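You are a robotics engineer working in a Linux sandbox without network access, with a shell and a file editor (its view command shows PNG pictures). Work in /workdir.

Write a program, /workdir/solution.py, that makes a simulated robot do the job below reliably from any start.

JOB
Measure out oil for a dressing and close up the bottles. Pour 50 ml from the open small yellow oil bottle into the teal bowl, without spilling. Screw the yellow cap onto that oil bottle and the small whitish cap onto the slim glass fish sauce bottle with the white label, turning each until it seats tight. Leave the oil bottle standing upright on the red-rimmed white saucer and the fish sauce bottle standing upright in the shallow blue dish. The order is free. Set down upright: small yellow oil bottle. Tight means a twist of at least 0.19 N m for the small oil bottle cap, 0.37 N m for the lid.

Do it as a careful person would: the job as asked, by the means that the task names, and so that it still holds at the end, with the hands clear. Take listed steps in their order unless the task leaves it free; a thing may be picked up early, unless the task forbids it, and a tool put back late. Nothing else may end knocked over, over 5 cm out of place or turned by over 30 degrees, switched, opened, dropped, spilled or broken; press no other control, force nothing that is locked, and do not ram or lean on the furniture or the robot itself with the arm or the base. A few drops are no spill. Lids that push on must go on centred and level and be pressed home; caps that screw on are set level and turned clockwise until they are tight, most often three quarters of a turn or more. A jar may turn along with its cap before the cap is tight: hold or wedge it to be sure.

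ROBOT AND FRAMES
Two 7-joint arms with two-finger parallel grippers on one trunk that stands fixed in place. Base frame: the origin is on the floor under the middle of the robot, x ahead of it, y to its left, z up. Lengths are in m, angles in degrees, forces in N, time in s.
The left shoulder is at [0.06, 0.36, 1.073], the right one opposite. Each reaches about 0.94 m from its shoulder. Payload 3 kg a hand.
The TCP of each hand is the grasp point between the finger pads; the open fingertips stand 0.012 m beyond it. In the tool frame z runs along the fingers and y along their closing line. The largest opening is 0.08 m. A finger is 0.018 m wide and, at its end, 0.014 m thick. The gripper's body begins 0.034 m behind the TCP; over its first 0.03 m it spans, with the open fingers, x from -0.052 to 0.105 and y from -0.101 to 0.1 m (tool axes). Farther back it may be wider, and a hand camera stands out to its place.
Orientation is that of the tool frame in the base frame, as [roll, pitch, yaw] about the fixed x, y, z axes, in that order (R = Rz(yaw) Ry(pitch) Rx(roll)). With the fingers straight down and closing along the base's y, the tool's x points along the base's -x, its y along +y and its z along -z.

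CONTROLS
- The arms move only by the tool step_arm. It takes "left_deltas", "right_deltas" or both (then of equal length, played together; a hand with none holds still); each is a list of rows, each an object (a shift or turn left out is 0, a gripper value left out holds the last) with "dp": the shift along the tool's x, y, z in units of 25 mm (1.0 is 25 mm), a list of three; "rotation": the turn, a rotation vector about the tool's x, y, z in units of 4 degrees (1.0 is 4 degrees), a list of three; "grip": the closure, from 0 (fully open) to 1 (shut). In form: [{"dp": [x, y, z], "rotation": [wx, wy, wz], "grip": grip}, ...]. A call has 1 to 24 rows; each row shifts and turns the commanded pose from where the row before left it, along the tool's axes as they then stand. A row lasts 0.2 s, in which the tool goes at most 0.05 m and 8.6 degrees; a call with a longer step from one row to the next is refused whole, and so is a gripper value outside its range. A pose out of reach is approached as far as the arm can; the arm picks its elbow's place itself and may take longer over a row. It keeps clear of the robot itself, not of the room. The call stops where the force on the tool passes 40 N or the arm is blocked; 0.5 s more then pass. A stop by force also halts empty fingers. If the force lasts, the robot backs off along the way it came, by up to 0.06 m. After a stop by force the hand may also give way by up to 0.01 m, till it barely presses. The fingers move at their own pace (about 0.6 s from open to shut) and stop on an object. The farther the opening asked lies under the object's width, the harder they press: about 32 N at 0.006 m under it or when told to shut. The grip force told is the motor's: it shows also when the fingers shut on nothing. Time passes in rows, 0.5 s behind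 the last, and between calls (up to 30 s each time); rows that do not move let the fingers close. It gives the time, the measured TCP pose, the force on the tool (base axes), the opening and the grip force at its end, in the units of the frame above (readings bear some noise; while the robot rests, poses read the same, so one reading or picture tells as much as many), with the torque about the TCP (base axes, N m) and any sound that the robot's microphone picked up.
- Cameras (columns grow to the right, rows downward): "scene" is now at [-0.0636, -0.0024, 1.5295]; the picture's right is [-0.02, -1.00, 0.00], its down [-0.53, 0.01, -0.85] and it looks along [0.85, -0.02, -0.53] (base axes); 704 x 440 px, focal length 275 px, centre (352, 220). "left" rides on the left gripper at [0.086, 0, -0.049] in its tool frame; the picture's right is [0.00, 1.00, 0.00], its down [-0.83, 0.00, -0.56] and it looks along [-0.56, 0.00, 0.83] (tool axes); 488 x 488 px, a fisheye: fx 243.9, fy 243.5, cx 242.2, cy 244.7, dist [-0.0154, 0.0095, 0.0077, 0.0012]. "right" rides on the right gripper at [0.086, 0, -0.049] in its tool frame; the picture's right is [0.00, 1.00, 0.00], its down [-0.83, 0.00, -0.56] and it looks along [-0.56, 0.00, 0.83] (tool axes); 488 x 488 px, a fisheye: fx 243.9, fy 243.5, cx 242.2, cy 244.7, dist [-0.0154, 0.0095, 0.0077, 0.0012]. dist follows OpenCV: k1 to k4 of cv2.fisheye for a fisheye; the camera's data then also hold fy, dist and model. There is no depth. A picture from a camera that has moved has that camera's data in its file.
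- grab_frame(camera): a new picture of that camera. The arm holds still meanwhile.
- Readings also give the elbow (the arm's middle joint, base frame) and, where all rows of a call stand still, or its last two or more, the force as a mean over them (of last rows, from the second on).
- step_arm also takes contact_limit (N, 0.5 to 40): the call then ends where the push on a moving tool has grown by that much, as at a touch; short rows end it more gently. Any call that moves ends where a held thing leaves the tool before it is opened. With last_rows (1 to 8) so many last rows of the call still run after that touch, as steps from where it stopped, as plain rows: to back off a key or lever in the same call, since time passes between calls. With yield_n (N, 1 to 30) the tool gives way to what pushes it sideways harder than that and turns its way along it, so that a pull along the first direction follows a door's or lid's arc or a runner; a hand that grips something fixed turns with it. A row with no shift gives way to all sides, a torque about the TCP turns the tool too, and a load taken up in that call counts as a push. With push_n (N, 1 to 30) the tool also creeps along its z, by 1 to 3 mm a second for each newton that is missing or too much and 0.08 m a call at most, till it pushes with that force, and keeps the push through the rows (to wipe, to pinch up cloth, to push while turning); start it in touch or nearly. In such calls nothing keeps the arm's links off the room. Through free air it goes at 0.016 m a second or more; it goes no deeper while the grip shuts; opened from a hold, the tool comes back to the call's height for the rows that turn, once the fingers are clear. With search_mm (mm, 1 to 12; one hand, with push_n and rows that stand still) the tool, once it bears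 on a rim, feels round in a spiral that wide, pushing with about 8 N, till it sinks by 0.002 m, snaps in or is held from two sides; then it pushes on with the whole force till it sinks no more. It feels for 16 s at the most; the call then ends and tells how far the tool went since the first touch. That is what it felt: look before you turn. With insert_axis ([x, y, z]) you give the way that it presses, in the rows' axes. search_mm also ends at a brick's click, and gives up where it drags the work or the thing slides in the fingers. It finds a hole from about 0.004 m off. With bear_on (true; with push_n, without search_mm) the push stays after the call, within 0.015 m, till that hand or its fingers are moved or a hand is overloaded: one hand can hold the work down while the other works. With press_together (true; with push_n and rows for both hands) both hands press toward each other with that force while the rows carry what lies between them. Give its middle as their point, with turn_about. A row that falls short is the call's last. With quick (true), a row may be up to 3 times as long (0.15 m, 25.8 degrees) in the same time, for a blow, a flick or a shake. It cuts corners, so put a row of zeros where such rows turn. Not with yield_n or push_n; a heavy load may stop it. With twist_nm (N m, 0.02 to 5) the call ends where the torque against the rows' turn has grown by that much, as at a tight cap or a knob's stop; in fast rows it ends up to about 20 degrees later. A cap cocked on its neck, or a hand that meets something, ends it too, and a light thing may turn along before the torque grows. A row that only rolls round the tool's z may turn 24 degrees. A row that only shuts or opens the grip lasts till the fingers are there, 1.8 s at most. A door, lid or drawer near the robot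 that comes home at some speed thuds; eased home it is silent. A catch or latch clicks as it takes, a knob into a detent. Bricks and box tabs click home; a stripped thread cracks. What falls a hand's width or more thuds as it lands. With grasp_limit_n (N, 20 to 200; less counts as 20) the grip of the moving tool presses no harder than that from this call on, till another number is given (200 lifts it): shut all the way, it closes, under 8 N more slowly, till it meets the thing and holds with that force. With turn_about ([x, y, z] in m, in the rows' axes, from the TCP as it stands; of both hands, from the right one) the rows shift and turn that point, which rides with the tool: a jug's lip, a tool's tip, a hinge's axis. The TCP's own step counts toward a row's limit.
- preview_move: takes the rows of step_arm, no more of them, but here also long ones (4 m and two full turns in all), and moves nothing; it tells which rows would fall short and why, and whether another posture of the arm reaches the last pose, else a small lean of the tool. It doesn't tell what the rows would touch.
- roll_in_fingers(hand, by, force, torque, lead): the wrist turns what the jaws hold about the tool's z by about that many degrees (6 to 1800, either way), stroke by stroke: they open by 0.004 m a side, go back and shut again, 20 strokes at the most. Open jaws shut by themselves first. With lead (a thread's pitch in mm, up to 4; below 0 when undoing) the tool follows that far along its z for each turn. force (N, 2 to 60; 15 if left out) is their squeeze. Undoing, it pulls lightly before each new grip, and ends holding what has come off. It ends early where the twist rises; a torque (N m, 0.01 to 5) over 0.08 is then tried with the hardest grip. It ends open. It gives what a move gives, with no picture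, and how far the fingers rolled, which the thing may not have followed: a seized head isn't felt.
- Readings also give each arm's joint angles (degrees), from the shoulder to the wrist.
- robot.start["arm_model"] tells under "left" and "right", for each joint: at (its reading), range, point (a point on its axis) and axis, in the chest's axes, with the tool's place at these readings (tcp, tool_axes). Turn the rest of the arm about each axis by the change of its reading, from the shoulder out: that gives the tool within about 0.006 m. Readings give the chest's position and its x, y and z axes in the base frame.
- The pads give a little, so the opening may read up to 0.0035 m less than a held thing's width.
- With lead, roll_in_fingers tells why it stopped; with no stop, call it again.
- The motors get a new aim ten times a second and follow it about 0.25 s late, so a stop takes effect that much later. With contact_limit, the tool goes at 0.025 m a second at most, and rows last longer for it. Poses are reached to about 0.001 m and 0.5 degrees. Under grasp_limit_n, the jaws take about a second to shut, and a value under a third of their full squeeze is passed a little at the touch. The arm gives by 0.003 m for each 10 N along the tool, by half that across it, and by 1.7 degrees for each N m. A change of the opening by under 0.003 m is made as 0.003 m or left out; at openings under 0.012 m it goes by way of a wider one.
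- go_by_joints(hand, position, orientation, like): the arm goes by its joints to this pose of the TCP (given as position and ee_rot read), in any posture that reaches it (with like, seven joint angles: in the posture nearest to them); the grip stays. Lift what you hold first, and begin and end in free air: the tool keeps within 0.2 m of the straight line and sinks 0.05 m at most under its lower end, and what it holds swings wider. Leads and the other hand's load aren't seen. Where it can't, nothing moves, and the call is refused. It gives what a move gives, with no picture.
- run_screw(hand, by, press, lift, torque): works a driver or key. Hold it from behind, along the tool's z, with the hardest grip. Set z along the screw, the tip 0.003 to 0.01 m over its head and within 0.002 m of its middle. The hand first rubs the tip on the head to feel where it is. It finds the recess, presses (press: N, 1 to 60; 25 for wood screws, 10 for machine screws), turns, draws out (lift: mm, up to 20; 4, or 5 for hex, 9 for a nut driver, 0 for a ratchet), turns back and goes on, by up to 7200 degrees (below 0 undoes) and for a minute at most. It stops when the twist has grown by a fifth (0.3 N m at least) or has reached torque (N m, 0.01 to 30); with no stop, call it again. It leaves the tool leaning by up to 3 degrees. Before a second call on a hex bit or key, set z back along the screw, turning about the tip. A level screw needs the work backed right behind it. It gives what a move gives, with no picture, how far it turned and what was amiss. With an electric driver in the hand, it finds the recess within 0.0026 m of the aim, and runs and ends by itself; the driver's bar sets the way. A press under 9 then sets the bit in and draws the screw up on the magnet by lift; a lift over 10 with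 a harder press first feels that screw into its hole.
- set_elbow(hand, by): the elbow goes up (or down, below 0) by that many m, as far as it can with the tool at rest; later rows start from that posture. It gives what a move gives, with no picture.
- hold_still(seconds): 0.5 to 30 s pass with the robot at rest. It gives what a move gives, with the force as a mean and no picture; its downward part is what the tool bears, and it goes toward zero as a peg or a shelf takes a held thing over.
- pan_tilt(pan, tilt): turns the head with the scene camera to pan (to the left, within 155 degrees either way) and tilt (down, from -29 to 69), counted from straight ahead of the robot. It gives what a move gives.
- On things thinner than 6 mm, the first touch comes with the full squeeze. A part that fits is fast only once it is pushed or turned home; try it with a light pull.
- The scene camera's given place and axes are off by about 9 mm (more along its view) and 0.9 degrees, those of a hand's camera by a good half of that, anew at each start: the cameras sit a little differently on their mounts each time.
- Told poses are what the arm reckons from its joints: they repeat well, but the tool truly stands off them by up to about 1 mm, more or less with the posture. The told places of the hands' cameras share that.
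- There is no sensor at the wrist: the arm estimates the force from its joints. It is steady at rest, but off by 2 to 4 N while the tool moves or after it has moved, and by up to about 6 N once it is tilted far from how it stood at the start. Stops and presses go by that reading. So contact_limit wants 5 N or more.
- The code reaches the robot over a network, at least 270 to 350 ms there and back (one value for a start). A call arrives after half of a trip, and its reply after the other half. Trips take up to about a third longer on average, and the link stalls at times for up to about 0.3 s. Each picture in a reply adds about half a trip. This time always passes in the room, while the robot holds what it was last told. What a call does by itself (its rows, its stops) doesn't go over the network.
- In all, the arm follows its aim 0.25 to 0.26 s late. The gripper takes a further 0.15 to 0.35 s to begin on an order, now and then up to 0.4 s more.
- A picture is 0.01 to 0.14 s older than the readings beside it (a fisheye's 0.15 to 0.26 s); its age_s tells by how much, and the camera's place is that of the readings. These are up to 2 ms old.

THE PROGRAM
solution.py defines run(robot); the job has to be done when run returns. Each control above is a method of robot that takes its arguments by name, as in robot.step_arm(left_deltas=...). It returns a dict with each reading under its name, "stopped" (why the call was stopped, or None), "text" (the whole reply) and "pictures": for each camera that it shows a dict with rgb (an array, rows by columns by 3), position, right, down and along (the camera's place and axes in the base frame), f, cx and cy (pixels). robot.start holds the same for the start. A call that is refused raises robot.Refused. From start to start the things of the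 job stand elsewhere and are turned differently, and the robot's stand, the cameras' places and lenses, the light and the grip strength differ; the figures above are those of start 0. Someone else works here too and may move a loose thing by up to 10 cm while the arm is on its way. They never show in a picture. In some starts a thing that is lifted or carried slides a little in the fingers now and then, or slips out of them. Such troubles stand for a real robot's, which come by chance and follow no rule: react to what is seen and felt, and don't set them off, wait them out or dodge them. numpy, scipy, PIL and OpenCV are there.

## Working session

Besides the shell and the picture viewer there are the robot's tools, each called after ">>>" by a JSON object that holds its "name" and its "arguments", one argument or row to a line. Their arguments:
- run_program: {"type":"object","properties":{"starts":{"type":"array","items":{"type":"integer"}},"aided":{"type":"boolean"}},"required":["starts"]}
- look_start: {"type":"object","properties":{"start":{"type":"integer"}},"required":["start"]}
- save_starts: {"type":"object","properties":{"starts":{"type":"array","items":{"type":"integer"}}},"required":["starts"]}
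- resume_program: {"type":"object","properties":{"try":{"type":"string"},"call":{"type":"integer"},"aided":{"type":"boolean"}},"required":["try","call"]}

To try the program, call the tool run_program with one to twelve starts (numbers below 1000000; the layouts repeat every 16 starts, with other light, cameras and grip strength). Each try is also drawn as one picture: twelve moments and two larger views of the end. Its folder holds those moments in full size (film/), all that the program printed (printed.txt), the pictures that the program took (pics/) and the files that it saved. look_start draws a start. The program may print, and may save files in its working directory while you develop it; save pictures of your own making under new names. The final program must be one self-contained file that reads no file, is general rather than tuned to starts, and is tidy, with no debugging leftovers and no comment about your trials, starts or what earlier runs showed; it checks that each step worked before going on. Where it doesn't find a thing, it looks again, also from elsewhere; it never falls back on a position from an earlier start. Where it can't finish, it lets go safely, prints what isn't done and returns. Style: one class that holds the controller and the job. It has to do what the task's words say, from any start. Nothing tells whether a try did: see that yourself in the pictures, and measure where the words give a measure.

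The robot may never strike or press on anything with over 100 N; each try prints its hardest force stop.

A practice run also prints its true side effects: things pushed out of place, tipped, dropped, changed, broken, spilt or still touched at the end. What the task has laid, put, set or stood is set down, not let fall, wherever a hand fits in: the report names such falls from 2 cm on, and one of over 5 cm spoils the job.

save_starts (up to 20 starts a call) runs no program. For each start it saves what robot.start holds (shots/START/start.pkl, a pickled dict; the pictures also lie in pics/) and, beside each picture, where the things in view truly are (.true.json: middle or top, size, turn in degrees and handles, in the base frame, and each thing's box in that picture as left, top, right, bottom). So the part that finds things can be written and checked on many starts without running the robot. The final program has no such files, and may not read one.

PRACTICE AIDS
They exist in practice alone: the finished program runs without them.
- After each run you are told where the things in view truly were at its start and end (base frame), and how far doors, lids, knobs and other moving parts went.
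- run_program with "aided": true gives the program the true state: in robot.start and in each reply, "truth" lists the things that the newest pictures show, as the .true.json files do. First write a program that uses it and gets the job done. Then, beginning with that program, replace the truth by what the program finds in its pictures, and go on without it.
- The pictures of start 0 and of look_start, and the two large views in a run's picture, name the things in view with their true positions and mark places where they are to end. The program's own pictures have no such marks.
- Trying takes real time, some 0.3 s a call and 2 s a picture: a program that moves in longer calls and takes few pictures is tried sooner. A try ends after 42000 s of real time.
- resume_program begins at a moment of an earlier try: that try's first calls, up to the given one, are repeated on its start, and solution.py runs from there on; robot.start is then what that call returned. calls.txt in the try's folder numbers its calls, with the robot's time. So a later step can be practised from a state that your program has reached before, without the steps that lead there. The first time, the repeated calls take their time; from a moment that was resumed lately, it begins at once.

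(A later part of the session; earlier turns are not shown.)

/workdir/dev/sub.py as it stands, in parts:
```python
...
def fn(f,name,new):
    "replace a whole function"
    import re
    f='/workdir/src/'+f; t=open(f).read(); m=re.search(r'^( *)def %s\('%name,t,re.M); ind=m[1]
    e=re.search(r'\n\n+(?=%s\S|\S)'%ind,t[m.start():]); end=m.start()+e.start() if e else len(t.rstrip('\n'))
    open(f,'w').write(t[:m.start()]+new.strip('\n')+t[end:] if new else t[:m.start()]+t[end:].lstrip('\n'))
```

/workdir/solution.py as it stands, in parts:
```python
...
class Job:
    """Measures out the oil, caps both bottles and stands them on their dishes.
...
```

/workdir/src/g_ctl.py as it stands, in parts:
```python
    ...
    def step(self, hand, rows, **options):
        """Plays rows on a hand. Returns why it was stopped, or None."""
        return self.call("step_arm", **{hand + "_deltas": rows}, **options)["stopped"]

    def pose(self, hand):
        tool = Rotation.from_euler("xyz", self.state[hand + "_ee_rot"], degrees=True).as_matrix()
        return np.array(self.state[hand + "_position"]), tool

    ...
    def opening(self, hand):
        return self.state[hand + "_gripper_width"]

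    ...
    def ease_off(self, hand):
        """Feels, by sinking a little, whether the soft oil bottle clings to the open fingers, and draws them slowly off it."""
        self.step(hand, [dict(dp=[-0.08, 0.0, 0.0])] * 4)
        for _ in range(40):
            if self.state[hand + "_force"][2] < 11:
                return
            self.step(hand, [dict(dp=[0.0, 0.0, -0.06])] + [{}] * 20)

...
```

```bash
cd /workdir; cat build.sh; wc -l src/*; cat src/g_ctl.py
```

```text
#!/bin/bash
cd /workdir; python - "$1" <<'P'
import glob,sys
out=''
for f in sorted(glob.glob('src/[a-z]_*.py')):
    t=open(f).read().strip('\n'); out+=('' if not out else '\n' if t.startswith('    ') else '\n\n')+t+'\n'
if sys.argv[1]=='dev': out+=open('dev/tail.py').read()
open('solution.py','w').write(out)
P
python -m pyflakes solution.py 2>/dev/null; python -c "import solution" && wc -l solution.py
  183 src/a_geom.py
   52 src/b_fit.py
  239 src/c_find.py
   86 src/d_oil.py
  112 src/e_arm.py
  313 src/f_job.py
  151 src/g_ctl.py
  168 src/h_look.py
  311 src/i_steps.py
 1615 total
    # ------------------------------------------------------------ controller

    def call(self, control, **arguments):
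        try:
            reply = getattr(self.robot, control)(**arguments)
        except self.robot.Refused as refusal:
            raise RuntimeError(f"{control} was refused: {refusal}") from None
        self.state.update(reply)
        return reply

    def step(self, hand, rows, **options):
        """Plays rows on a hand. Returns why it was stopped, or None."""
        return self.call("step_arm", **{hand + "_deltas": rows}, **options)["stopped"]

    def pose(self, hand):
        tool = Rotation.from_euler("xyz", self.state[hand + "_ee_rot"], degrees=True).as_matrix()
        return np.array(self.state[hand + "_position"]), tool

    def angles(self, hand):
        return np.array(self.state[hand + "_joint angles"])

    def opening(self, hand):
        return self.state[hand + "_gripper_width"]

    def is_empty(self, hand):
        return self.opening(hand) < 0.015 or self.state[hand + "_finger_force"] < 9

    def follow(self, hand, poses, **options):
        """Leads a hand through poses, one to a row. Returns why it was stopped, or None."""
        for first in range(0, len(poses), 24):
            path = [self.pose(hand)] + poses[first:first + 24]
            rows = [dict(dp=(a[1].T @ (b[0] - a[0]) / 0.025).tolist(), rotation=(turn_between(a[1], b[1]) / 4).tolist())
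                    for a, b in zip(path, path[1:])]
            stopped = self.step(hand, rows, **options)
            if stopped:
                return stopped
        return None

    def legs(self, hand, poses, step, angle):
        """The way from where a hand is through the poses, in steps of at most that length and angle."""
        path = []
        for a, b in zip([self.pose(hand)] + poses, poses):
            size = max(np.linalg.norm(b[0] - a[0]) / step, np.linalg.norm(turn_between(a[1], b[1])) / angle)
            path += between(a, b, max(1, int(np.ceil(size))))
        return path

    def off_by(self, hand, pose):
        """How far a hand is from a pose; a degree counts as 2 mm."""
        position, tool = self.pose(hand)
        return max(np.linalg.norm(position - pose[0]), 0.002 * np.linalg.norm(turn_between(tool, pose[1])))

    def move(self, hand, poses, step=0.035, angle=7.5):
        """Moves a hand through free air along the poses, and checks that it got there with what it holds."""
        stopped = self.follow(hand, self.legs(hand, poses, step, angle))
        if not stopped and self.off_by(hand, poses[-1]) > 0.002:
            stopped = self.follow(hand, self.legs(hand, poses[-1:], step, angle))
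        self.check_hold(hand)
        if stopped or self.off_by(hand, poses[-1]) > 0.006:
            self.bumps += bool(stopped)
            raise RuntimeError(f"the {hand} hand didn't get where it should: {stopped or 'out of reach'}")

    def move_back(self, hand, way, step):
        """Takes a hand back to the start of a way, from wherever along it the hand is."""
        fine = spaced(way, 4)
        passed = (int(np.argmin([self.off_by(hand, pose) for pose in fine])) + 3) // 4
        self.move(hand, way[:max(passed, 1)][::-1], step)

    def lower(self, hand, z, force):
        """Lowers a hand slowly to a height, or till it bears on something with that force. Returns its height."""
        for _ in range(8):
            position, tool = self.pose(hand)
            self.follow(hand, self.legs(hand, [(at_height(position, z), tool)], 0.002, 1), contact_limit=force)
            reached = self.pose(hand)[0][2]
            if reached < z + 0.009 or reached > position[2] - 0.002:
                break
        return reached

    def roll(self, hand, angle, step, **options):
        """Rolls a hand clockwise about its fingers. Returns how far it went, and why it was stopped or None."""
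        count, before = max(1, int(np.ceil(abs(angle) / step))), self.angles(hand)[6]
        rows = [dict(rotation=[0.0, 0.0, float(angle / count / 4)])] * count
        stopped = self.step(hand, rows, **options)
        return np.copysign(self.angles(hand)[6] - before, angle), stopped

    def swing(self, hand, angles):
        """Takes an arm by its joints to another posture or, if that is refused, by leading its hand the same way."""
        self.ways_out[hand], self.entry = [], (hand, angles)
        tcps, tools, _, _ = forward(self.arms[hand], np.linspace(self.angles(hand), angles, 13)[1:])
        with warnings.catch_warnings():
            warnings.simplefilter("ignore")      # level fingers lie on the Euler angles' pole
            orientation = Rotation.from_matrix(tools[-1]).as_euler("xyz", degrees=True)
        try:
            stopped = self.call("go_by_joints", hand=hand, position=tcps[-1].tolist(), orientation=orientation.tolist(),
                                like=angles.tolist())["stopped"]
        except RuntimeError:
            self.move(hand, list(zip(tcps, tools)))
            return
        if stopped:
            raise RuntimeError(f"the {hand} arm was stopped: {stopped}")

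    def open(self, hand, width=0.08):
        """Opens a hand; off the light glass bottle in stages, so that no pad drags it along."""
        name, self.holding[hand] = self.holding[hand], None
        stages = self.opening(hand) + np.array([0.004, 0.009, 0.016, 0.028] if name == "sauce" else [])
        self.step(hand, [dict(grip=1 - float(w) / 0.08) for w in (*stages[stages < width], width)])
        if name == "oil":
            self.ease_off(hand)

    def ease_off(self, hand):
        """Feels, by sinking a little, whether the soft oil bottle clings to the open fingers, and draws them slowly off it."""
        self.step(hand, [dict(dp=[-0.08, 0.0, 0.0])] * 4)
        for _ in range(40):
            if self.state[hand + "_force"][2] < 11:
                return
            self.step(hand, [dict(dp=[0.0, 0.0, -0.06])] + [{}] * 20)

    def grip(self, hand, name, height=0.0):
        """Shuts a hand on a thing at a height, and checks that it is about as wide there as it should be."""
        width = 2 * np.interp(height, *SHAPES[name])
        self.step(hand, [dict(grip=1 - SHUT_TO.get(name, 0) / 0.08), {}, {}], grasp_limit_n=GRIP_FORCE[name])
        if self.is_empty(hand) or not 0.72 * width < self.opening(hand) < width + 0.005:
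            raise RuntimeError(f"the {hand} hand missed the {TITLE[name]}")
        self.holding[hand] = name

    def check_hold(self, hand):
        """Checks that a hand still has what it took; if not, the thing has to be looked for below."""
        name = self.holding[hand]
        if name and self.is_empty(hand):
            position, tool = self.pose(hand)
            below = at_height(position, COUNTER)
            self.open(hand)
            self.places[name] = below
            self.missing.add(name)
            self.ways_out[hand] = (self.side_way(hand, below, heading_of(tool[:, 2]), position[2] - COUNTER) if name in CAP
                                   else self.top_way(hand, position, tool))
            raise RuntimeError(f"the {TITLE[name]} slipped out of the {hand} hand")

    def withdraw(self):
        """Lets go and takes the hands to rest, one that works from above first."""
        for hand in sorted(self.ways_out, key=lambda hand: self.pose(hand)[1][2, 2]):
            position, tool = self.pose(hand)
            width = 0.08 if tool[2, 2] > -0.7 else 2 * RADIUS[self.holding[hand] or "oil cap"] + 0.01
            if self.holding[hand] or self.opening(hand) < width - 0.01:
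                self.open(hand, width)
            way = [pose for pose in self.ways_out[hand] if pose[0][2] > position[2] - 0.02]
            if way:
                self.move(hand, [(at_height(place, max(place[2], position[2])), axes) for place, axes in way])
            self.swing(hand, self.rests[hand])
            if self.opening(hand) < 0.075:
                self.open(hand)
            del self.ways_out[hand]
```

```bash
cd /workdir; cat src/i_steps.py
```

```text
    # ------------------------------------------------------------ bottles

    def approach(self, name, grip):
        """Brings level fingers down before a thing, watching all the way, and finds its exact place."""
        hand = grip["hand"]
        self.swing(hand, grip["high"])
        self.ways_out[hand] = self.side_way(hand, self.places[name], grip["heading"], grip["height"])
        for pose in self.ways_out[hand][-2:0:-1]:
            self.watch()
            self.move(hand, [pose])
        self.watch()
        pic = self.locate(hand, name)
        self.ways_out[hand] = self.side_way(hand, self.places[name], grip["heading"], grip["height"])
        return pic

    def take(self, name, grip):
        """Grips the bottle before a hand from the side."""
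        hand, heading, height = grip["hand"], grip["heading"], grip["height"]
        self.move(hand, [side_pose(self.places[name], heading, LOOK_AT if name == "sauce" else height, 0.05)], 0.02)
        self.locate(hand, name)
        self.move(hand, [side_pose(self.places[name], heading, height, back) for back in (0.045, 0.003)], 0.015)
        self.grip(hand, name, height)

    def set_down(self, name, grip, foot, heading):
        """Lowers a bottle till it stands at a place, lets go and draws back."""
        hand, height = grip["hand"], grip["height"]
        position, tool = side_pose(foot, heading, height)
        self.move(hand, [(at_height(position, self.pose(hand)[0][2] - 0.004), tool)], 0.015)
        reached = self.lower(hand, position[2] - 0.005, 7)
        self.places[name] = foot
        self.ways_out[hand] = self.side_way(hand, foot, heading, reached - foot[2])
        self.open(hand)
        self.move(hand, [side_pose(foot, heading, reached - foot[2], 0.05)], 0.015)

    def put_back(self, name, grip, way):
        """Takes a bottle that is still held back along its way, and sets it down where it was taken."""
        if self.holding[grip["hand"]]:
            self.move_back(grip["hand"], way, 0.02)
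            self.set_down(name, grip, self.places[name], grip["heading"])

    def lifted_route(self, plan):
        """A plan's route, starting right over where the hand has gripped."""
        position, tool = self.pose(plan["hand"])
        return [(at_height(position, plan["route"][0][0][2]), tool)] + plan["route"][1:]

    def convey(self, name, plan, stretches):
        """Moves a bottle along stretches of a way, checking on the other things and on its lie in the fingers after each."""
        hand = plan["hand"]

        def lie():
            foot, axis, share = oil_bottle_in_hand(in_tool_frame(self.view(hand), self.offsets[hand]), plan["height"])
            return foot + 0.17 * axis, share

        gripped, clear = lie() if name == "oil" else (None, 0.0)
        for stretch in stretches:
            self.move(hand, stretch, 0.02)
            self.watch()
            if clear > 0.35:
                shoulder, share = lie()
                slide, _, lean = abs(shoulder - gripped)
                if share < 0.45 * clear or slide > 0.01 or lean > 0.005:
                    raise RuntimeError("the oil bottle slid in the fingers")

    def carry(self, name, plan):
        """Carries a bottle to a free spot or onto its dish."""
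        hand, target, onto = plan["hand"], plan["target"], plan["onto"]
        if onto:
            self.approach(onto, dict(plan, heading=plan["end"], high=plan["end_high"]))
            self.withdraw()
            target = self.places[onto] + DISH_BOTTOM * UP
        self.approach(name, plan)
        self.take(name, plan)
        route = self.lifted_route(plan)
        try:
            self.convey(name, plan, [[pose] for pose in route])
        except RuntimeError:
            self.put_back(name, plan, route)
            raise
        if ("stand", name) not in self.to_do:
            self.to_do.append(("stand", name))
        self.set_down(name, plan, target, plan["end"])
        self.move(hand, self.ways_out[hand][:2])
        pic = self.locate(hand, name)
        if onto:
            middle, share = fit_place(without(pic, standing_balls(name, target)), onto, self.places[onto])
            if share < 0.25 or gap(middle, self.places[name]) > SHAPES[onto][1][0] - SHAPES[name][1][0] + 0.002:
                raise RuntimeError(f"the {TITLE[name]} doesn't stand in the middle of the {onto}")
            self.to_do.remove(("stand", name))

    # ------------------------------------------------------------ pouring

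    def gauge(self, plan, height):
        """Reads the oil's volume in the standing bottle, and books what the last dip let out."""
        self.move(plan["hand"], [side_pose(self.places["oil"], plan["heading"], height, 0.045)], 0.02)
        level, contrast = oil_level(self.locate(plan["hand"], "oil"), self.places["oil"])
        if contrast < 0.04:
            raise RuntimeError("the oil's level can't be read")
        volume = oil_volume(level)
        if self.before_dip:
            self.poured, self.before_dip = self.poured + self.before_dip - volume, None
        return volume

    def dip(self, plan, volume, amount):
        """Takes the oil bottle, tilts it over the bowl for as long as an amount needs, and puts it back."""
        hand, tilts = plan["hand"], dip_tilts(volume, amount)
        tilted = partial(pouring_pose, self.places["bowl"], plan["facing"], plan["direction"])
        self.take("oil", plan)
        route = self.lifted_route(plan)
        leaning = [tilted(tilt) for tilt in np.linspace(0, tilts[0], 17)]
        try:
            self.convey("oil", plan, [route[:1], route[1:] + leaning[:1], leaning[1:]])
            self.before_dip, self.dips = volume, self.dips + 1
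            self.follow(hand, [tilted(tilt) for tilt in tilts[1:]])
        finally:
            self.put_back("oil", plan, route + leaning)

    def pour(self, name, plan):
        """Pours in dips of shrinking size, reading the bottle's level after each."""
        level, _ = oil_level(self.approach(name, plan), self.places[name])
        height = np.clip(level - 0.046, 0.09, LOOK_AT + 0.01)
        while True:
            volume = self.gauge(plan, height)
            lacking = WANTED - self.poured
            if lacking < 2.5:
                break
            if self.dips >= 8:
                raise RuntimeError("the oil doesn't run as it should")
            self.dip(plan, volume, min(lacking - 1.2, 0.64 * lacking + 1.5))
        self.to_do.remove(("pour", name))

    # ------------------------------------------------------------ caps

    def pick_cap(self, cap, hand, heading):
        """Grips a cap from above."""
        way = self.top_way(hand, self.places[cap] + CAP_GRIP * UP, down_axes(heading))
        self.swing(hand, inverse(self.arms[hand], DOWN_POSTURE[None], way[-1][0][None], way[-1][1][None], 25, 0.0)[0][0])
        self.ways_out[hand] = way
        self.watch()
        self.move(hand, way[1:2])
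        self.watch()
        self.locate(hand, cap)
        self.move(hand, [(self.places[cap] + (CAP_GRIP + 0.03) * UP, down_axes(heading))])
        self.locate(hand, cap)
        self.grip_cap(cap, hand, heading, 0.02)

    def grip_cap(self, cap, hand, heading, play):
        """Brings the fingers round a cap on the worktop, with so much play, and shuts them."""
        self.open(hand, 2 * RADIUS[cap] + play)
        self.move(hand, [(self.places[cap] + CAP_GRIP * UP, down_axes(heading))], 0.015)
        self.ways_out[hand] = self.top_way(hand, *self.pose(hand))
        self.grip(hand, cap)

    def shift_cap(self, cap, plan):
        """Takes a cap out of the way, to a free spot."""
        hand = plan["hand"]
        self.pick_cap(cap, hand, plan["heading"])
        way = self.cap_way(hand, cap, plan["heading"], plan["target"])
        try:
            self.move(hand, way, 0.03)
        except RuntimeError:
            if self.holding[hand]:
                self.move_back(hand, way, 0.03)
            raise
        finally:
            self.lay_down(cap, hand)

    def lay_down(self, cap, hand):
        """Lowers a cap that is still held onto the worktop."""
        if self.holding[hand]:
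            self.lower(hand, COUNTER + CAP_GRIP - 0.002, 6)
            self.places[cap] = at_height(self.pose(hand)[0], COUNTER)
            self.ways_out[hand] = self.top_way(hand, *self.pose(hand))

    def seat_cap(self, name, hand):
        """Sights the bottle's mouth from two sides and lowers the cap over it, feeling for it if need be."""
        def rim_at(rise, pic):
            slide = cap_slide(in_tool_frame(pic, self.offsets[hand]), CAP[name])
            return self.screwing_pose(hand, name, self.places[name], 0, rise + max(slide, 0))

        for roll in (90, 0):
            self.move(hand, [self.screwing_pose(hand, name, self.places[name], roll, 0.022)])
            pic = self.view(hand)
            self.places[name] = self.places[name] + neck_shift(pic, name, self.places[name])
        self.move(hand, [rim_at(0.008, pic)], 0.01)
        if self.lower(hand, rim_at(-SEATED - 0.003, pic)[0][2], 6) > rim_at(-0.005, pic)[0][2]:
            self.step(hand, [{}] * 3, push_n=8, search_mm=6)
            if self.pose(hand)[0][2] > rim_at(-0.005, self.view(hand))[0][2]:
                raise RuntimeError(f"the {CAP[name]} didn't go over the bottle's mouth")
        self.check_hold(hand)

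    def put_cap_on(self, name, plan):
        """Centres a cap in the fingers by a second grip, and brings it onto its bottle; if that fails, back to where it lay."""
        hand, cap = plan["hand"], CAP[name]
        self.pick_cap(cap, hand, plan["heading"])
        self.grip_cap(cap, hand, plan["heading"] - 90, 0.014)
        way = self.cap_way(hand, cap, plan["heading"] - 90, seat(name, self.places[name]))
        try:
            self.move(hand, way, 0.03)
            self.seat_cap(name, hand)
        except RuntimeError:
            if self.holding[hand]:
                position, tool = self.pose(hand)
                self.move(hand, [(position + 0.02 * UP, tool)])
                self.move_back(hand, way + [self.screwing_pose(hand, name, self.places[name], 0, 0.022)], 0.03)
                self.lay_down(cap, hand)
            raise
        del self.places[cap]
        self.caps_on.add(name)

    def tighten(self, name, hand):
        """Turns a cap in strokes till it twice resists a good deal more than the twist that counts as tight."""
        rolled = turned = 0.0

        def regrip(roll):
            self.ways_out[hand] = self.top_way(hand, *self.pose(hand))
            self.open(hand, 2 * RADIUS[CAP[name]] + 0.011)
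            self.roll(hand, roll - rolled, 20)
            self.ways_out[hand] = self.top_way(hand, *self.pose(hand))
            self.move(hand, [self.screwing_pose(hand, name, self.places[name], roll, -SEATED)])
            self.grip(hand, CAP[name])

        resisted = False
        for _ in range(8):
            regrip(0)
            stroke = dict(angle=70, step=5) if resisted else dict(angle=230, step=9.6, push_n=8)
            rolled, stopped = self.roll(hand, **stroke, twist_nm=TIGHT[name] + (0.12 if turned < 450 else 0.03))
            self.ways_out[hand] = self.top_way(hand, *self.pose(hand))
            turned += rolled
            before, resisted = resisted, "torque" in (stopped or "")
            if before and resisted and rolled < 30:
                if turned > 140:
                    return
                regrip(200)                      # fast so soon, it is cocked: undo it and start again
                rolled = 200 + self.roll(hand, -200, 9.6)[0]
                turned, resisted = 0.0, False
        raise RuntimeError(f"the {CAP[name]} doesn't get tight")

    def cap(self, name, plan):
        """Holds a bottle with one hand and screws its cap on with the other."""
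        hand = plan["hand"]
        self.approach(name, plan["grip"])
        self.take(name, plan["grip"])
        if name in self.caps_on:
            pose = self.screwing_pose(hand, name, self.places[name], 0, -SEATED)
            way = self.top_way(hand, *pose)
            self.ways_out[hand] = way
            self.open(hand, 2 * RADIUS[CAP[name]] + 0.011)
            self.move(hand, way[::-1] + [pose])
        else:
            self.put_cap_on(name, plan)
        self.tighten(name, hand)
        self.to_do.remove(("cap", name))

    # ------------------------------------------------------------ the whole job

    def due(self):
        """For each bottle's next part of the job, if its things have been found, the planner."""
        planners = {}
        for name in CAP:
            part = next((part for part in self.to_do if part[1] == name), None)
            if part and self.tries[part] < 9:
                needed, planner = {
                    "pour": ("bowl", partial(self.plan_pour)),
                    "cap": (CAP[name], partial(self.plan_capping, name)),
                    "stand": (STAND[name], partial(self.plan_carry, name, self.places.get(STAND[name]), STAND[name]))}[part[0]]
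                if not {*CAP, needed, "saucer"} & self.missing:
                    planners[part] = planner
        return planners

    def next_step(self):
        """The plan for a step that is due and has room, or for one that makes room."""
        planners = sorted(self.due().items(), key=lambda item: item[0] != self.at_hand)
        best = dict(rating=0.0)
        for part, planner in planners:
            best = max(best, dict(planner(), part=part), key=lambda plan: plan["rating"])
            if best["rating"] > (0.35 if part == self.at_hand else 0.7):
                break
        floor = 1.7 * best["rating"]
        for part, planner in planners:
            plan = floor < 0.6 and self.tries[part] < 5 and self.plan_clearing(planner, part[1], floor)
            if plan:
                best, floor = dict(plan, part=part), plan["rating"]
        if "step" not in best:
            raise RuntimeError(f"not found: {', '.join(sorted(self.missing))}" if self.missing else "no way to go on")
        self.at_hand = best["part"]
        self.tries[self.at_hand] += 1
        return best

    def run(self):
        idle = 0
        while idle < 3:
            idle, self.entry = idle + 1, None
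            try:
                self.withdraw()
                if not self.to_do or self.bumps > 2:
                    break
                self.survey()
                plan = self.next_step()
                idle = 0
                plan["step"](plan["name"], plan)
            except RuntimeError as trouble:
                print(f"Trouble: {trouble}.")
                self.failed_entries += [self.entry] if self.entry else []
        print(f"About {self.poured:.0f} ml of oil are in the bowl.")
        for job, name in self.to_do:
            print("Not done:", {"pour": "pouring the oil", "cap": f"screwing the cap tight on the {TITLE[name]}",
                                "stand": f"standing the {TITLE[name]} on the {STAND[name]}"}[job])


def run(robot):
    Job(robot).run()
```

```bash
cd /workdir/dev && cat > x.py <<'E'
from sub import *
fn('g_ctl','ease_off','''    def ease_off(self, hand):
        """Feels, by sinking a little, whether the soft oil bottle clings to the open fingers, and draws them slowly off it."""
        def bears():
            return self.state[hand + "_force"][2] > 11

        for drawn in range(40):
            if not bears():
                self.step(hand, [dict(dp=[-0.08, 0.0, 0.0])] * (2 if drawn else 4))
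                if not bears():
                    return
            self.step(hand, [dict(dp=[0.0, 0.0, -0.06])] + [{}] * 20)
''')
E
cat sub.py; python x.py; cd ..; grep -n -A14 "def ease_off" src/g_ctl.py; tail -30 solution.py; cat dev/tail.py
```

```text
def sub(f,a,b,c=1):
    f='/workdir/'+(f if '/' in f else 'src/'+f); t=open(f).read(); assert a in t,(f,a); open(f,'w').write(t.replace(a,b) if c==0 else t.replace(a,b,c))
def fn(f,name,new):
    "replace a whole function"
    import re
    f='/workdir/src/'+f; t=open(f).read(); m=re.search(r'^( *)def %s\('%name,t,re.M); ind=m[1]
    e=re.search(r'\n\n+(?=%s\S|\S)'%ind,t[m.start():]); end=m.start()+e.start() if e else len(t.rstrip('\n'))
    open(f,'w').write(t[:m.start()]+new.strip('\n')+t[end:] if new else t[:m.start()]+t[end:].lstrip('\n'))
109:    def ease_off(self, hand):
110-        """Feels, by sinking a little, whether the soft oil bottle clings to the open fingers, and draws them slowly off it."""
111-        self.step(hand, [dict(dp=[-0.08, 0.0, 0.0])] * 4)
112-        for _ in range(40):
113-            if self.state[hand + "_force"][2] < 11:
114-                return
115-            self.step(hand, [dict(dp=[0.0, 0.0, -0.06])] + [{}] * 20)
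116-
117-    def grip(self, hand, name, height=0.0):
118-        """Shuts a hand on a thing at a height, and checks that it is about as wide there as it should be."""
119-        width = 2 * np.interp(height, *SHAPES[name])
120-        self.step(hand, [dict(grip=1 - SHUT_TO.get(name, 0) / 0.08), {}, {}], grasp_limit_n=GRIP_FORCE[name])
121-        if self.is_empty(hand) or not 0.72 * width < self.opening(hand) < width + 0.005:
122-            raise RuntimeError(f"the {hand} hand missed the {TITLE[name]}")
123-        self.holding[hand] = name
    def roll(s,hand,angle,step,**k):
        r=super().roll(hand,angle,step,**k)
        if k: print('  ROLL %.0f z %.4f'%(r[0],s.pose(hand)[0][2]),(r[1] or '')[-60:])
        return r
def fit_place(pic,name,foot):
    f,sh=_fit_place(pic,name,foot)
    if sys._getframe(1).f_code.co_name!='note' and sys._getframe(2).f_code.co_name!='note': print('  FIT',name,J.err(name,f),'%.2f'%sh)
    return f,sh
def neck_shift(pic,name,foot):
    d=_neck_shift(pic,name,foot); print('  NECK',name,(d[:2]*1000).round(1),J.err(name,foot+d)); return d
_slide=cap_slide
def cap_slide(pic,cap):
    r=_slide(pic,cap); print('  SLIDE %.1f'%(1000*r)); return r
def oil_level(pic,foot):
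    r=_oil_level(pic,foot); print('  LEVEL %.4f %.2f'%r); return r
def oil_bottle_in_hand(pic,height):
    r=_in_hand(pic,height); print('  LIE',((r[0]+0.17*r[1])*1000).round(1),r[1].round(3),'%.2f'%r[2]); return r
def run(robot):
    global J
    so=sys.stdout; sys.stdout=open('log.txt','w',buffering=1)
    try:
        J=Dev(robot); J.run()
    except KeyboardInterrupt: print('ABORT')
    except Exception: traceback.print_exc(file=sys.stdout); print('CRASH',file=so)
    print('END t%.0f w%.0f'%(J.state['t'],time.time()-J.t0)); sys.stdout=so; print('%.0f'%J.poured,*[a+b for a,b in J.to_do if not SURVEY_ONLY])

def run(robot):
    j=Job.__new__(Job); j.robot=robot; j.state=dict(robot.start); j.holding={'left':None,'right':'oil'}
    j.ease_off('right'); print(j.state['t'],j.state['right_force'],j.opening('right'))
    j.step('right',[dict(dp=[0,0,-.6])]*3)


import time,os,sys,traceback,pickle
np.set_printoptions(precision=4,suppress=True,linewidth=200,legacy='1.25')
NT={'small oil bottle':'oil','small oil bottle cap':'oil cap','cheese bowl':'bowl','saucer':'saucer','fish sauce bottle':'sauce','lid':'sauce cap','shallow dish':'dish'}
_fit_place,_neck_shift,_oil_level,_in_hand=fit_place,neck_shift,oil_level,oil_bottle_in_hand
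SURVEY_ONLY=False
class Dev(Job):
    def __init__(s,robot):
        s.n=0; s.T={}; s.last={}; s.t0=time.time(); super().__init__(robot); s.note_truth(robot.start)
    def note_truth(s,r):
        for t in r.get('truth') or []:
            if t['name'] in NT:
                k=NT[t['name']]; old=s.T.get(k); s.T[k]=t; h=[h for h in HANDS if s.holding[h]==k]
                if h:
                    p,R=s.pose(h[0]); print('    INHAND',k,(R.T@(t['centre']-p)*1000).round(),t.get('tilt'),'%.1f'%np.degrees(np.arccos(np.clip(abs(R[2,0 if k in CAP else 2]),0,1))))
                elif old and (np.linalg.norm(np.subtract(old['centre'],t['centre']))>0.004 or abs((old.get('tilt') or 0)-(t.get('tilt') or 0))>3): print('    TRUTH MOVED',k,old['centre'],t['centre'],t.get('tilt'))
    def err(s,k,p=None):
        p=s.places[k] if p is None else p
        return ((p-s.T[k]['centre'])[:2]*1000).round(1) if k in s.T else p[:2]
    def call(s,control,**k):
        t0=time.time()
        try: r=super().call(control,**k)
        except RuntimeError as e: print('REFUSED',e); raise
        s.n+=1
        if control=='grab_frame':
            print(s.n,'pic',k['camera']); s.note_truth(r)
            with open('views.pkl','ab') as f: pickle.dump(dict({a:b for a,b in vars(s).items() if a not in ('robot','state')},camera=k['camera'],stack=[x.name for x in traceback.extract_stack()[-8:]],state={a:b for a,b in s.state.items() if a.startswith(('left_','right_'))}),f)
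            return r
        if s.state['t']>2000 or time.time()-s.t0>14000: raise KeyboardInterrupt
        h=k.get('hand') or ('left' if 'left_deltas' in k else 'right' if 'right_deltas' in k else None)
        extra=[l for l in r['text'].split('\n') if not l.startswith(('left_','right_','chest','head','t:','stops so far')) and 'joints allow' not in l]
        o={a:b for a,b in k.items() if a not in ('left_deltas','right_deltas','hand','position','orientation','like')}
        for hh in ([h] if h else HANDS):
            g=lambda x:s.state[hh+'_'+x]
            print(s.n,control[:5],hh[0],'t%.1f w%.0f'%(s.state['t'],time.time()-t0),g('position'),'F',g('force'),'Tz',g('torque')[2],s.state[OTHER[hh]+'_torque'][2],'g',g('gripper_width'),g('finger_force'),'q',[round(x) for x in g('joint angles')],o or '','STOP '+r['stopped'][:150] if r['stopped'] else '','EXTRA %s'%extra if extra else '')
        return r
    def match(s,name,pics,feet):
        res=super().match(name,pics,feet); sc=(res[0]*res[1]).sum(0); iv=res[2]; i=sc.argmax(); far=np.linalg.norm(feet-feet[i],axis=1)>0.04
        near=np.linalg.norm(feet-s.places.get(name,feet[i]),axis=1)<0.013
        s.last[name]='%s %.2f%s'%(name,sc[near].max(initial=0),'' if iv[near].all() else '?')+('' if near[i] else '<%.2f@%.0f'%(sc[i],1000*gap(feet[i],s.places[name])))+('/%.2f'%sc[far].max() if len(feet)>5000 else '')
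        return res
    def track(s,pics):
        s.last={}; r=super().track(pics); print('  TRACK',*s.last.values(),r if any(r) else '',sep=' | '); return r
    def search(s,pics):
        s.last={}; super().search(pics); print('  SEARCH',*[v+' '+str(s.err(k) if k in s.places else None) for k,v in s.last.items()],sep=' | ')
    def next_step(s):
        pickle.dump({k:v for k,v in vars(s).items() if k not in ('robot','state')},open('plan%d.pkl'%s.n,'wb'))
        t0=time.process_time(); st=p=super().next_step()
        print('STEP',p['step'].__name__,p['name'],p.get('onto') or '',p['hand'][0],'t%.0f w%.0f plan %.0fs'%(s.state['t'],time.time()-s.t0,time.process_time()-t0),{k:(round(float(v),2) if not isinstance(v,str) else v) for k,v in {**p.get('grip',{}),**p}.items() if np.isscalar(v)},*[f'{k}{s.err(k)}' for k in s.places if s.T])
        return st
    def survey(s):
        s.rounds=getattr(s,'rounds',[])+[len(s.to_do)]
        if s.rounds.count(len(s.to_do))>13: raise KeyboardInterrupt
        super().survey()
        if SURVEY_ONLY: s.peek(); raise KeyboardInterrupt
    def gauge(s,*a):
        v=super().gauge(*a); print('GAUGE %.1f poured %.1f'%(v,s.poured),getattr(s,'meant',0)); return v
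    def dip(s,plan,volume,amount):
        s.meant=amount; super().dip(plan,volume,amount)
    def roll(s,hand,angle,step,**k):
        r=super().roll(hand,angle,step,**k)
        if k: print('  ROLL %.0f z %.4f'%(r[0],s.pose(hand)[0][2]),(r[1] or '')[-60:])
        return r
def fit_place(pic,name,foot):
    f,sh=_fit_place(pic,name,foot)
    if sys._getframe(1).f_code.co_name!='note' and sys._getframe(2).f_code.co_name!='note': print('  FIT',name,J.err(name,f),'%.2f'%sh)
    return f,sh
def neck_shift(pic,name,foot):
    d=_neck_shift(pic,name,foot); print('  NECK',name,(d[:2]*1000).round(1),J.err(name,foot+d)); return d
_slide=cap_slide
def cap_slide(pic,cap):
    r=_slide(pic,cap); print('  SLIDE %.1f'%(1000*r)); return r
def oil_level(pic,foot):
    r=_oil_level(pic,foot); print('  LEVEL %.4f %.2f'%r); return r
def oil_bottle_in_hand(pic,height):
    r=_in_hand(pic,height); print('  LIE',((r[0]+0.17*r[1])*1000).round(1),r[1].round(3),'%.2f'%r[2]); return r
def run(robot):
    global J
    so=sys.stdout; sys.stdout=open('log.txt','w',buffering=1)
    try:
        J=Dev(robot); J.run()
    except KeyboardInterrupt: print('ABORT')
    except Exception: traceback.print_exc(file=sys.stdout); print('CRASH',file=so)
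    print('END t%.0f w%.0f'%(J.state['t'],time.time()-J.t0)); sys.stdout=so; print('%.0f'%J.poured,*[a+b for a,b in J.to_do if not SURVEY_ONLY])Traceback (most recent call last):
  File "/workdir/dev/x.py", line 2, in <module>
    fn('g_ctl','ease_off','''    def ease_off(self, hand):
    ~~^^^^^^^^^^^^^^^^^^^^^^^^^^^^^^^^^^^^^^^^^^^^^^^^^^^^
            """Feels, by sinking a little, whether the soft oil bottle clings to the open fingers, and draws them slowly off it."""
            ^^^^^^^^^^^^^^^^^^^^^^^^^^^^^^^^^^^^^^^^^^^^^^^^^^^^^^^^^^^^^^^^^^^^^^^^^^^^^^^^^^^^^^^^^^^^^^^^^^^^^^^^^^^^^^^^^^^^^^^
    ...<8 lines>...
                self.step(hand, [dict(dp=[0.0, 0.0, -0.06])] + [{}] * 20)
                ^^^^^^^^^^^^^^^^^^^^^^^^^^^^^^^^^^^^^^^^^^^^^^^^^^^^^^^^^
    ''')
    ^^^^
  File "/workdir/dev/sub.py", line 6, in fn
    f='/workdir/src/'+f; t=open(f).read(); m=re.search(r'^( *)def %s\('%name,t,re.M); ind=m[1]
                           ~~~~^^^
FileNotFoundError: [Errno 2] No such file or directory: '/workdir/src/g_ctl'
```

```bash
cd /workdir/dev && sed -i "s/fn('g_ctl',/fn('g_ctl.py',/" x.py && python x.py; cd ..; grep -n -A14 "def ease_off" src/g_ctl.py; ./build.sh; cat >> solution.py <<'E'

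def run(robot):
    j=Job.__new__(Job); j.robot=robot; j.state=dict(robot.start); j.holding={'left':None,'right':'oil'}
    log=[]; st=j.step
    def step(h,rows,**k):
        r=st(h,rows,**k); log.append('%d:%.0f'%(len(rows),j.state['right_force'][2])); return r
    j.step=step
    p0=j.pose('right')[0]
    j.ease_off('right'); print(*log); print(j.state['t'],j.state['right_force'],j.opening('right'),j.pose('right')[0]-p0)
    j.step('right',[dict(dp=[0,0,-.6])]*3)
E
```

```text
109:    def ease_off(self, hand):
110-        """Feels, by sinking a little, whether the soft oil bottle clings to the open fingers, and draws them slowly off it."""
111-        def bears():
112-            return self.state[hand + "_force"][2] > 11
113-
114-        for drawn in range(40):
115-            if not bears():
116-                self.step(hand, [dict(dp=[-0.08, 0.0, 0.0])] * (2 if drawn else 4))
117-                if not bears():
118-                    return
119-            self.step(hand, [dict(dp=[0.0, 0.0, -0.06])] + [{}] * 20)
120-
121-    def grip(self, hand, name, height=0.0):
122-        """Shuts a hand on a thing at a height, and checks that it is about as wide there as it should be."""
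123-        width = 2 * np.interp(height, *SHAPES[name])
1632 solution.py
```

>>> {"name": "resume_program", "arguments": {
  "try": "021_start203",
  "call": 344,
  "aided": true
}}

```text
start 203: the program ran to its end; ended at 622 s after 17 calls; force stops 0; side effects: none; picture: runs/039_start203/film.png
truly, at the start (base frame, m): fish sauce bottle middle [0.509, 0.324, 1.004], turned -96.0 degrees; shallow dish middle [0.798, 0.268, 0.935], turned -128.0 degrees; small oil bottle middle [0.49, 0.625, 1.043], turned -9.0 degrees; cheese bowl middle [0.655, 0.391, 0.948], turned 121.0 degrees; saucer middle [0.49, 0.842, 0.927], turned -64.0 degrees
truly, at the end (base frame, m): fish sauce bottle middle [0.509, 0.324, 1.004], turned -96.0 degrees; shallow dish middle [0.798, 0.268, 0.935], turned -128.0 degrees; small oil bottle middle [0.675, 0.233, 1.043], turned -22.0 degrees; cheese bowl middle [0.655, 0.391, 0.948], turned 121.0 degrees; saucer middle [0.49, 0.842, 0.927], turned -64.0 degrees; small oil bottle cap middle [0.675, 0.233, 1.162], turned 171.0 degrees; lid middle [0.568, 0.286, 0.929], turned -50.0 degrees; igniter button middle [0.686, -0.039, 0.783], slid to -0.0 (shut 0.0, open 0.004); back left burner knob middle [0.726, -0.094, 0.828], turned to 0.0 degrees (shut 0.0, open 180.0); storage box middle [0.898, 0.499, 1.025], turned -50.0 degrees; front left burner knob middle [0.778, -0.156, 0.828], turned to 0.0 degrees (shut 0.0, open 180.0); tall tub lid middle [0.695, 0.708, 1.196], turned -50.0 degrees; storage box lid middle [0.898, 0.499, 1.134], turned -50.0 degrees; cast pot lid middle [1.103, 0.156, 1.045], turned 26.0 degrees; cast cooking pot middle [1.103, 0.156, 0.972], turned -48.0 degrees; annatto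 tub middle [0.837, 0.572, 1.163], turned -50.0 degrees
truly, parts that move: back left burner knob turns from 0 (shut) to 180 (open) degrees: 0 at the start, 0 to 0 on the way, 0 at the end; front left burner knob turns from 0 (shut) to 180 (open) degrees: 0 at the start, 0 to 0 on the way, 0 at the end; igniter button slides from 0 (shut) to 4 (open) mm: -0 at the start, -0 to -0 on the way, -0 at the end
4:13 21:12 21:12 21:12 21:11 21:11 21:11 2:16 21:16 21:18 21:17 21:16 21:17 21:17 21:0 2:2
620.6 [2.0, -5.3, 1.5] 0.0799 [ 0.0004 -0.019  -0.0158]
```

```bash
cd /workdir; ./build.sh dev; rm -rf /tmp/src_v4; cp -r src /tmp/src_v4; df -h /workdir | tail -1
```

```text
1717 solution.py
/dev/vda        252G  7.0G   75G   9% /
```

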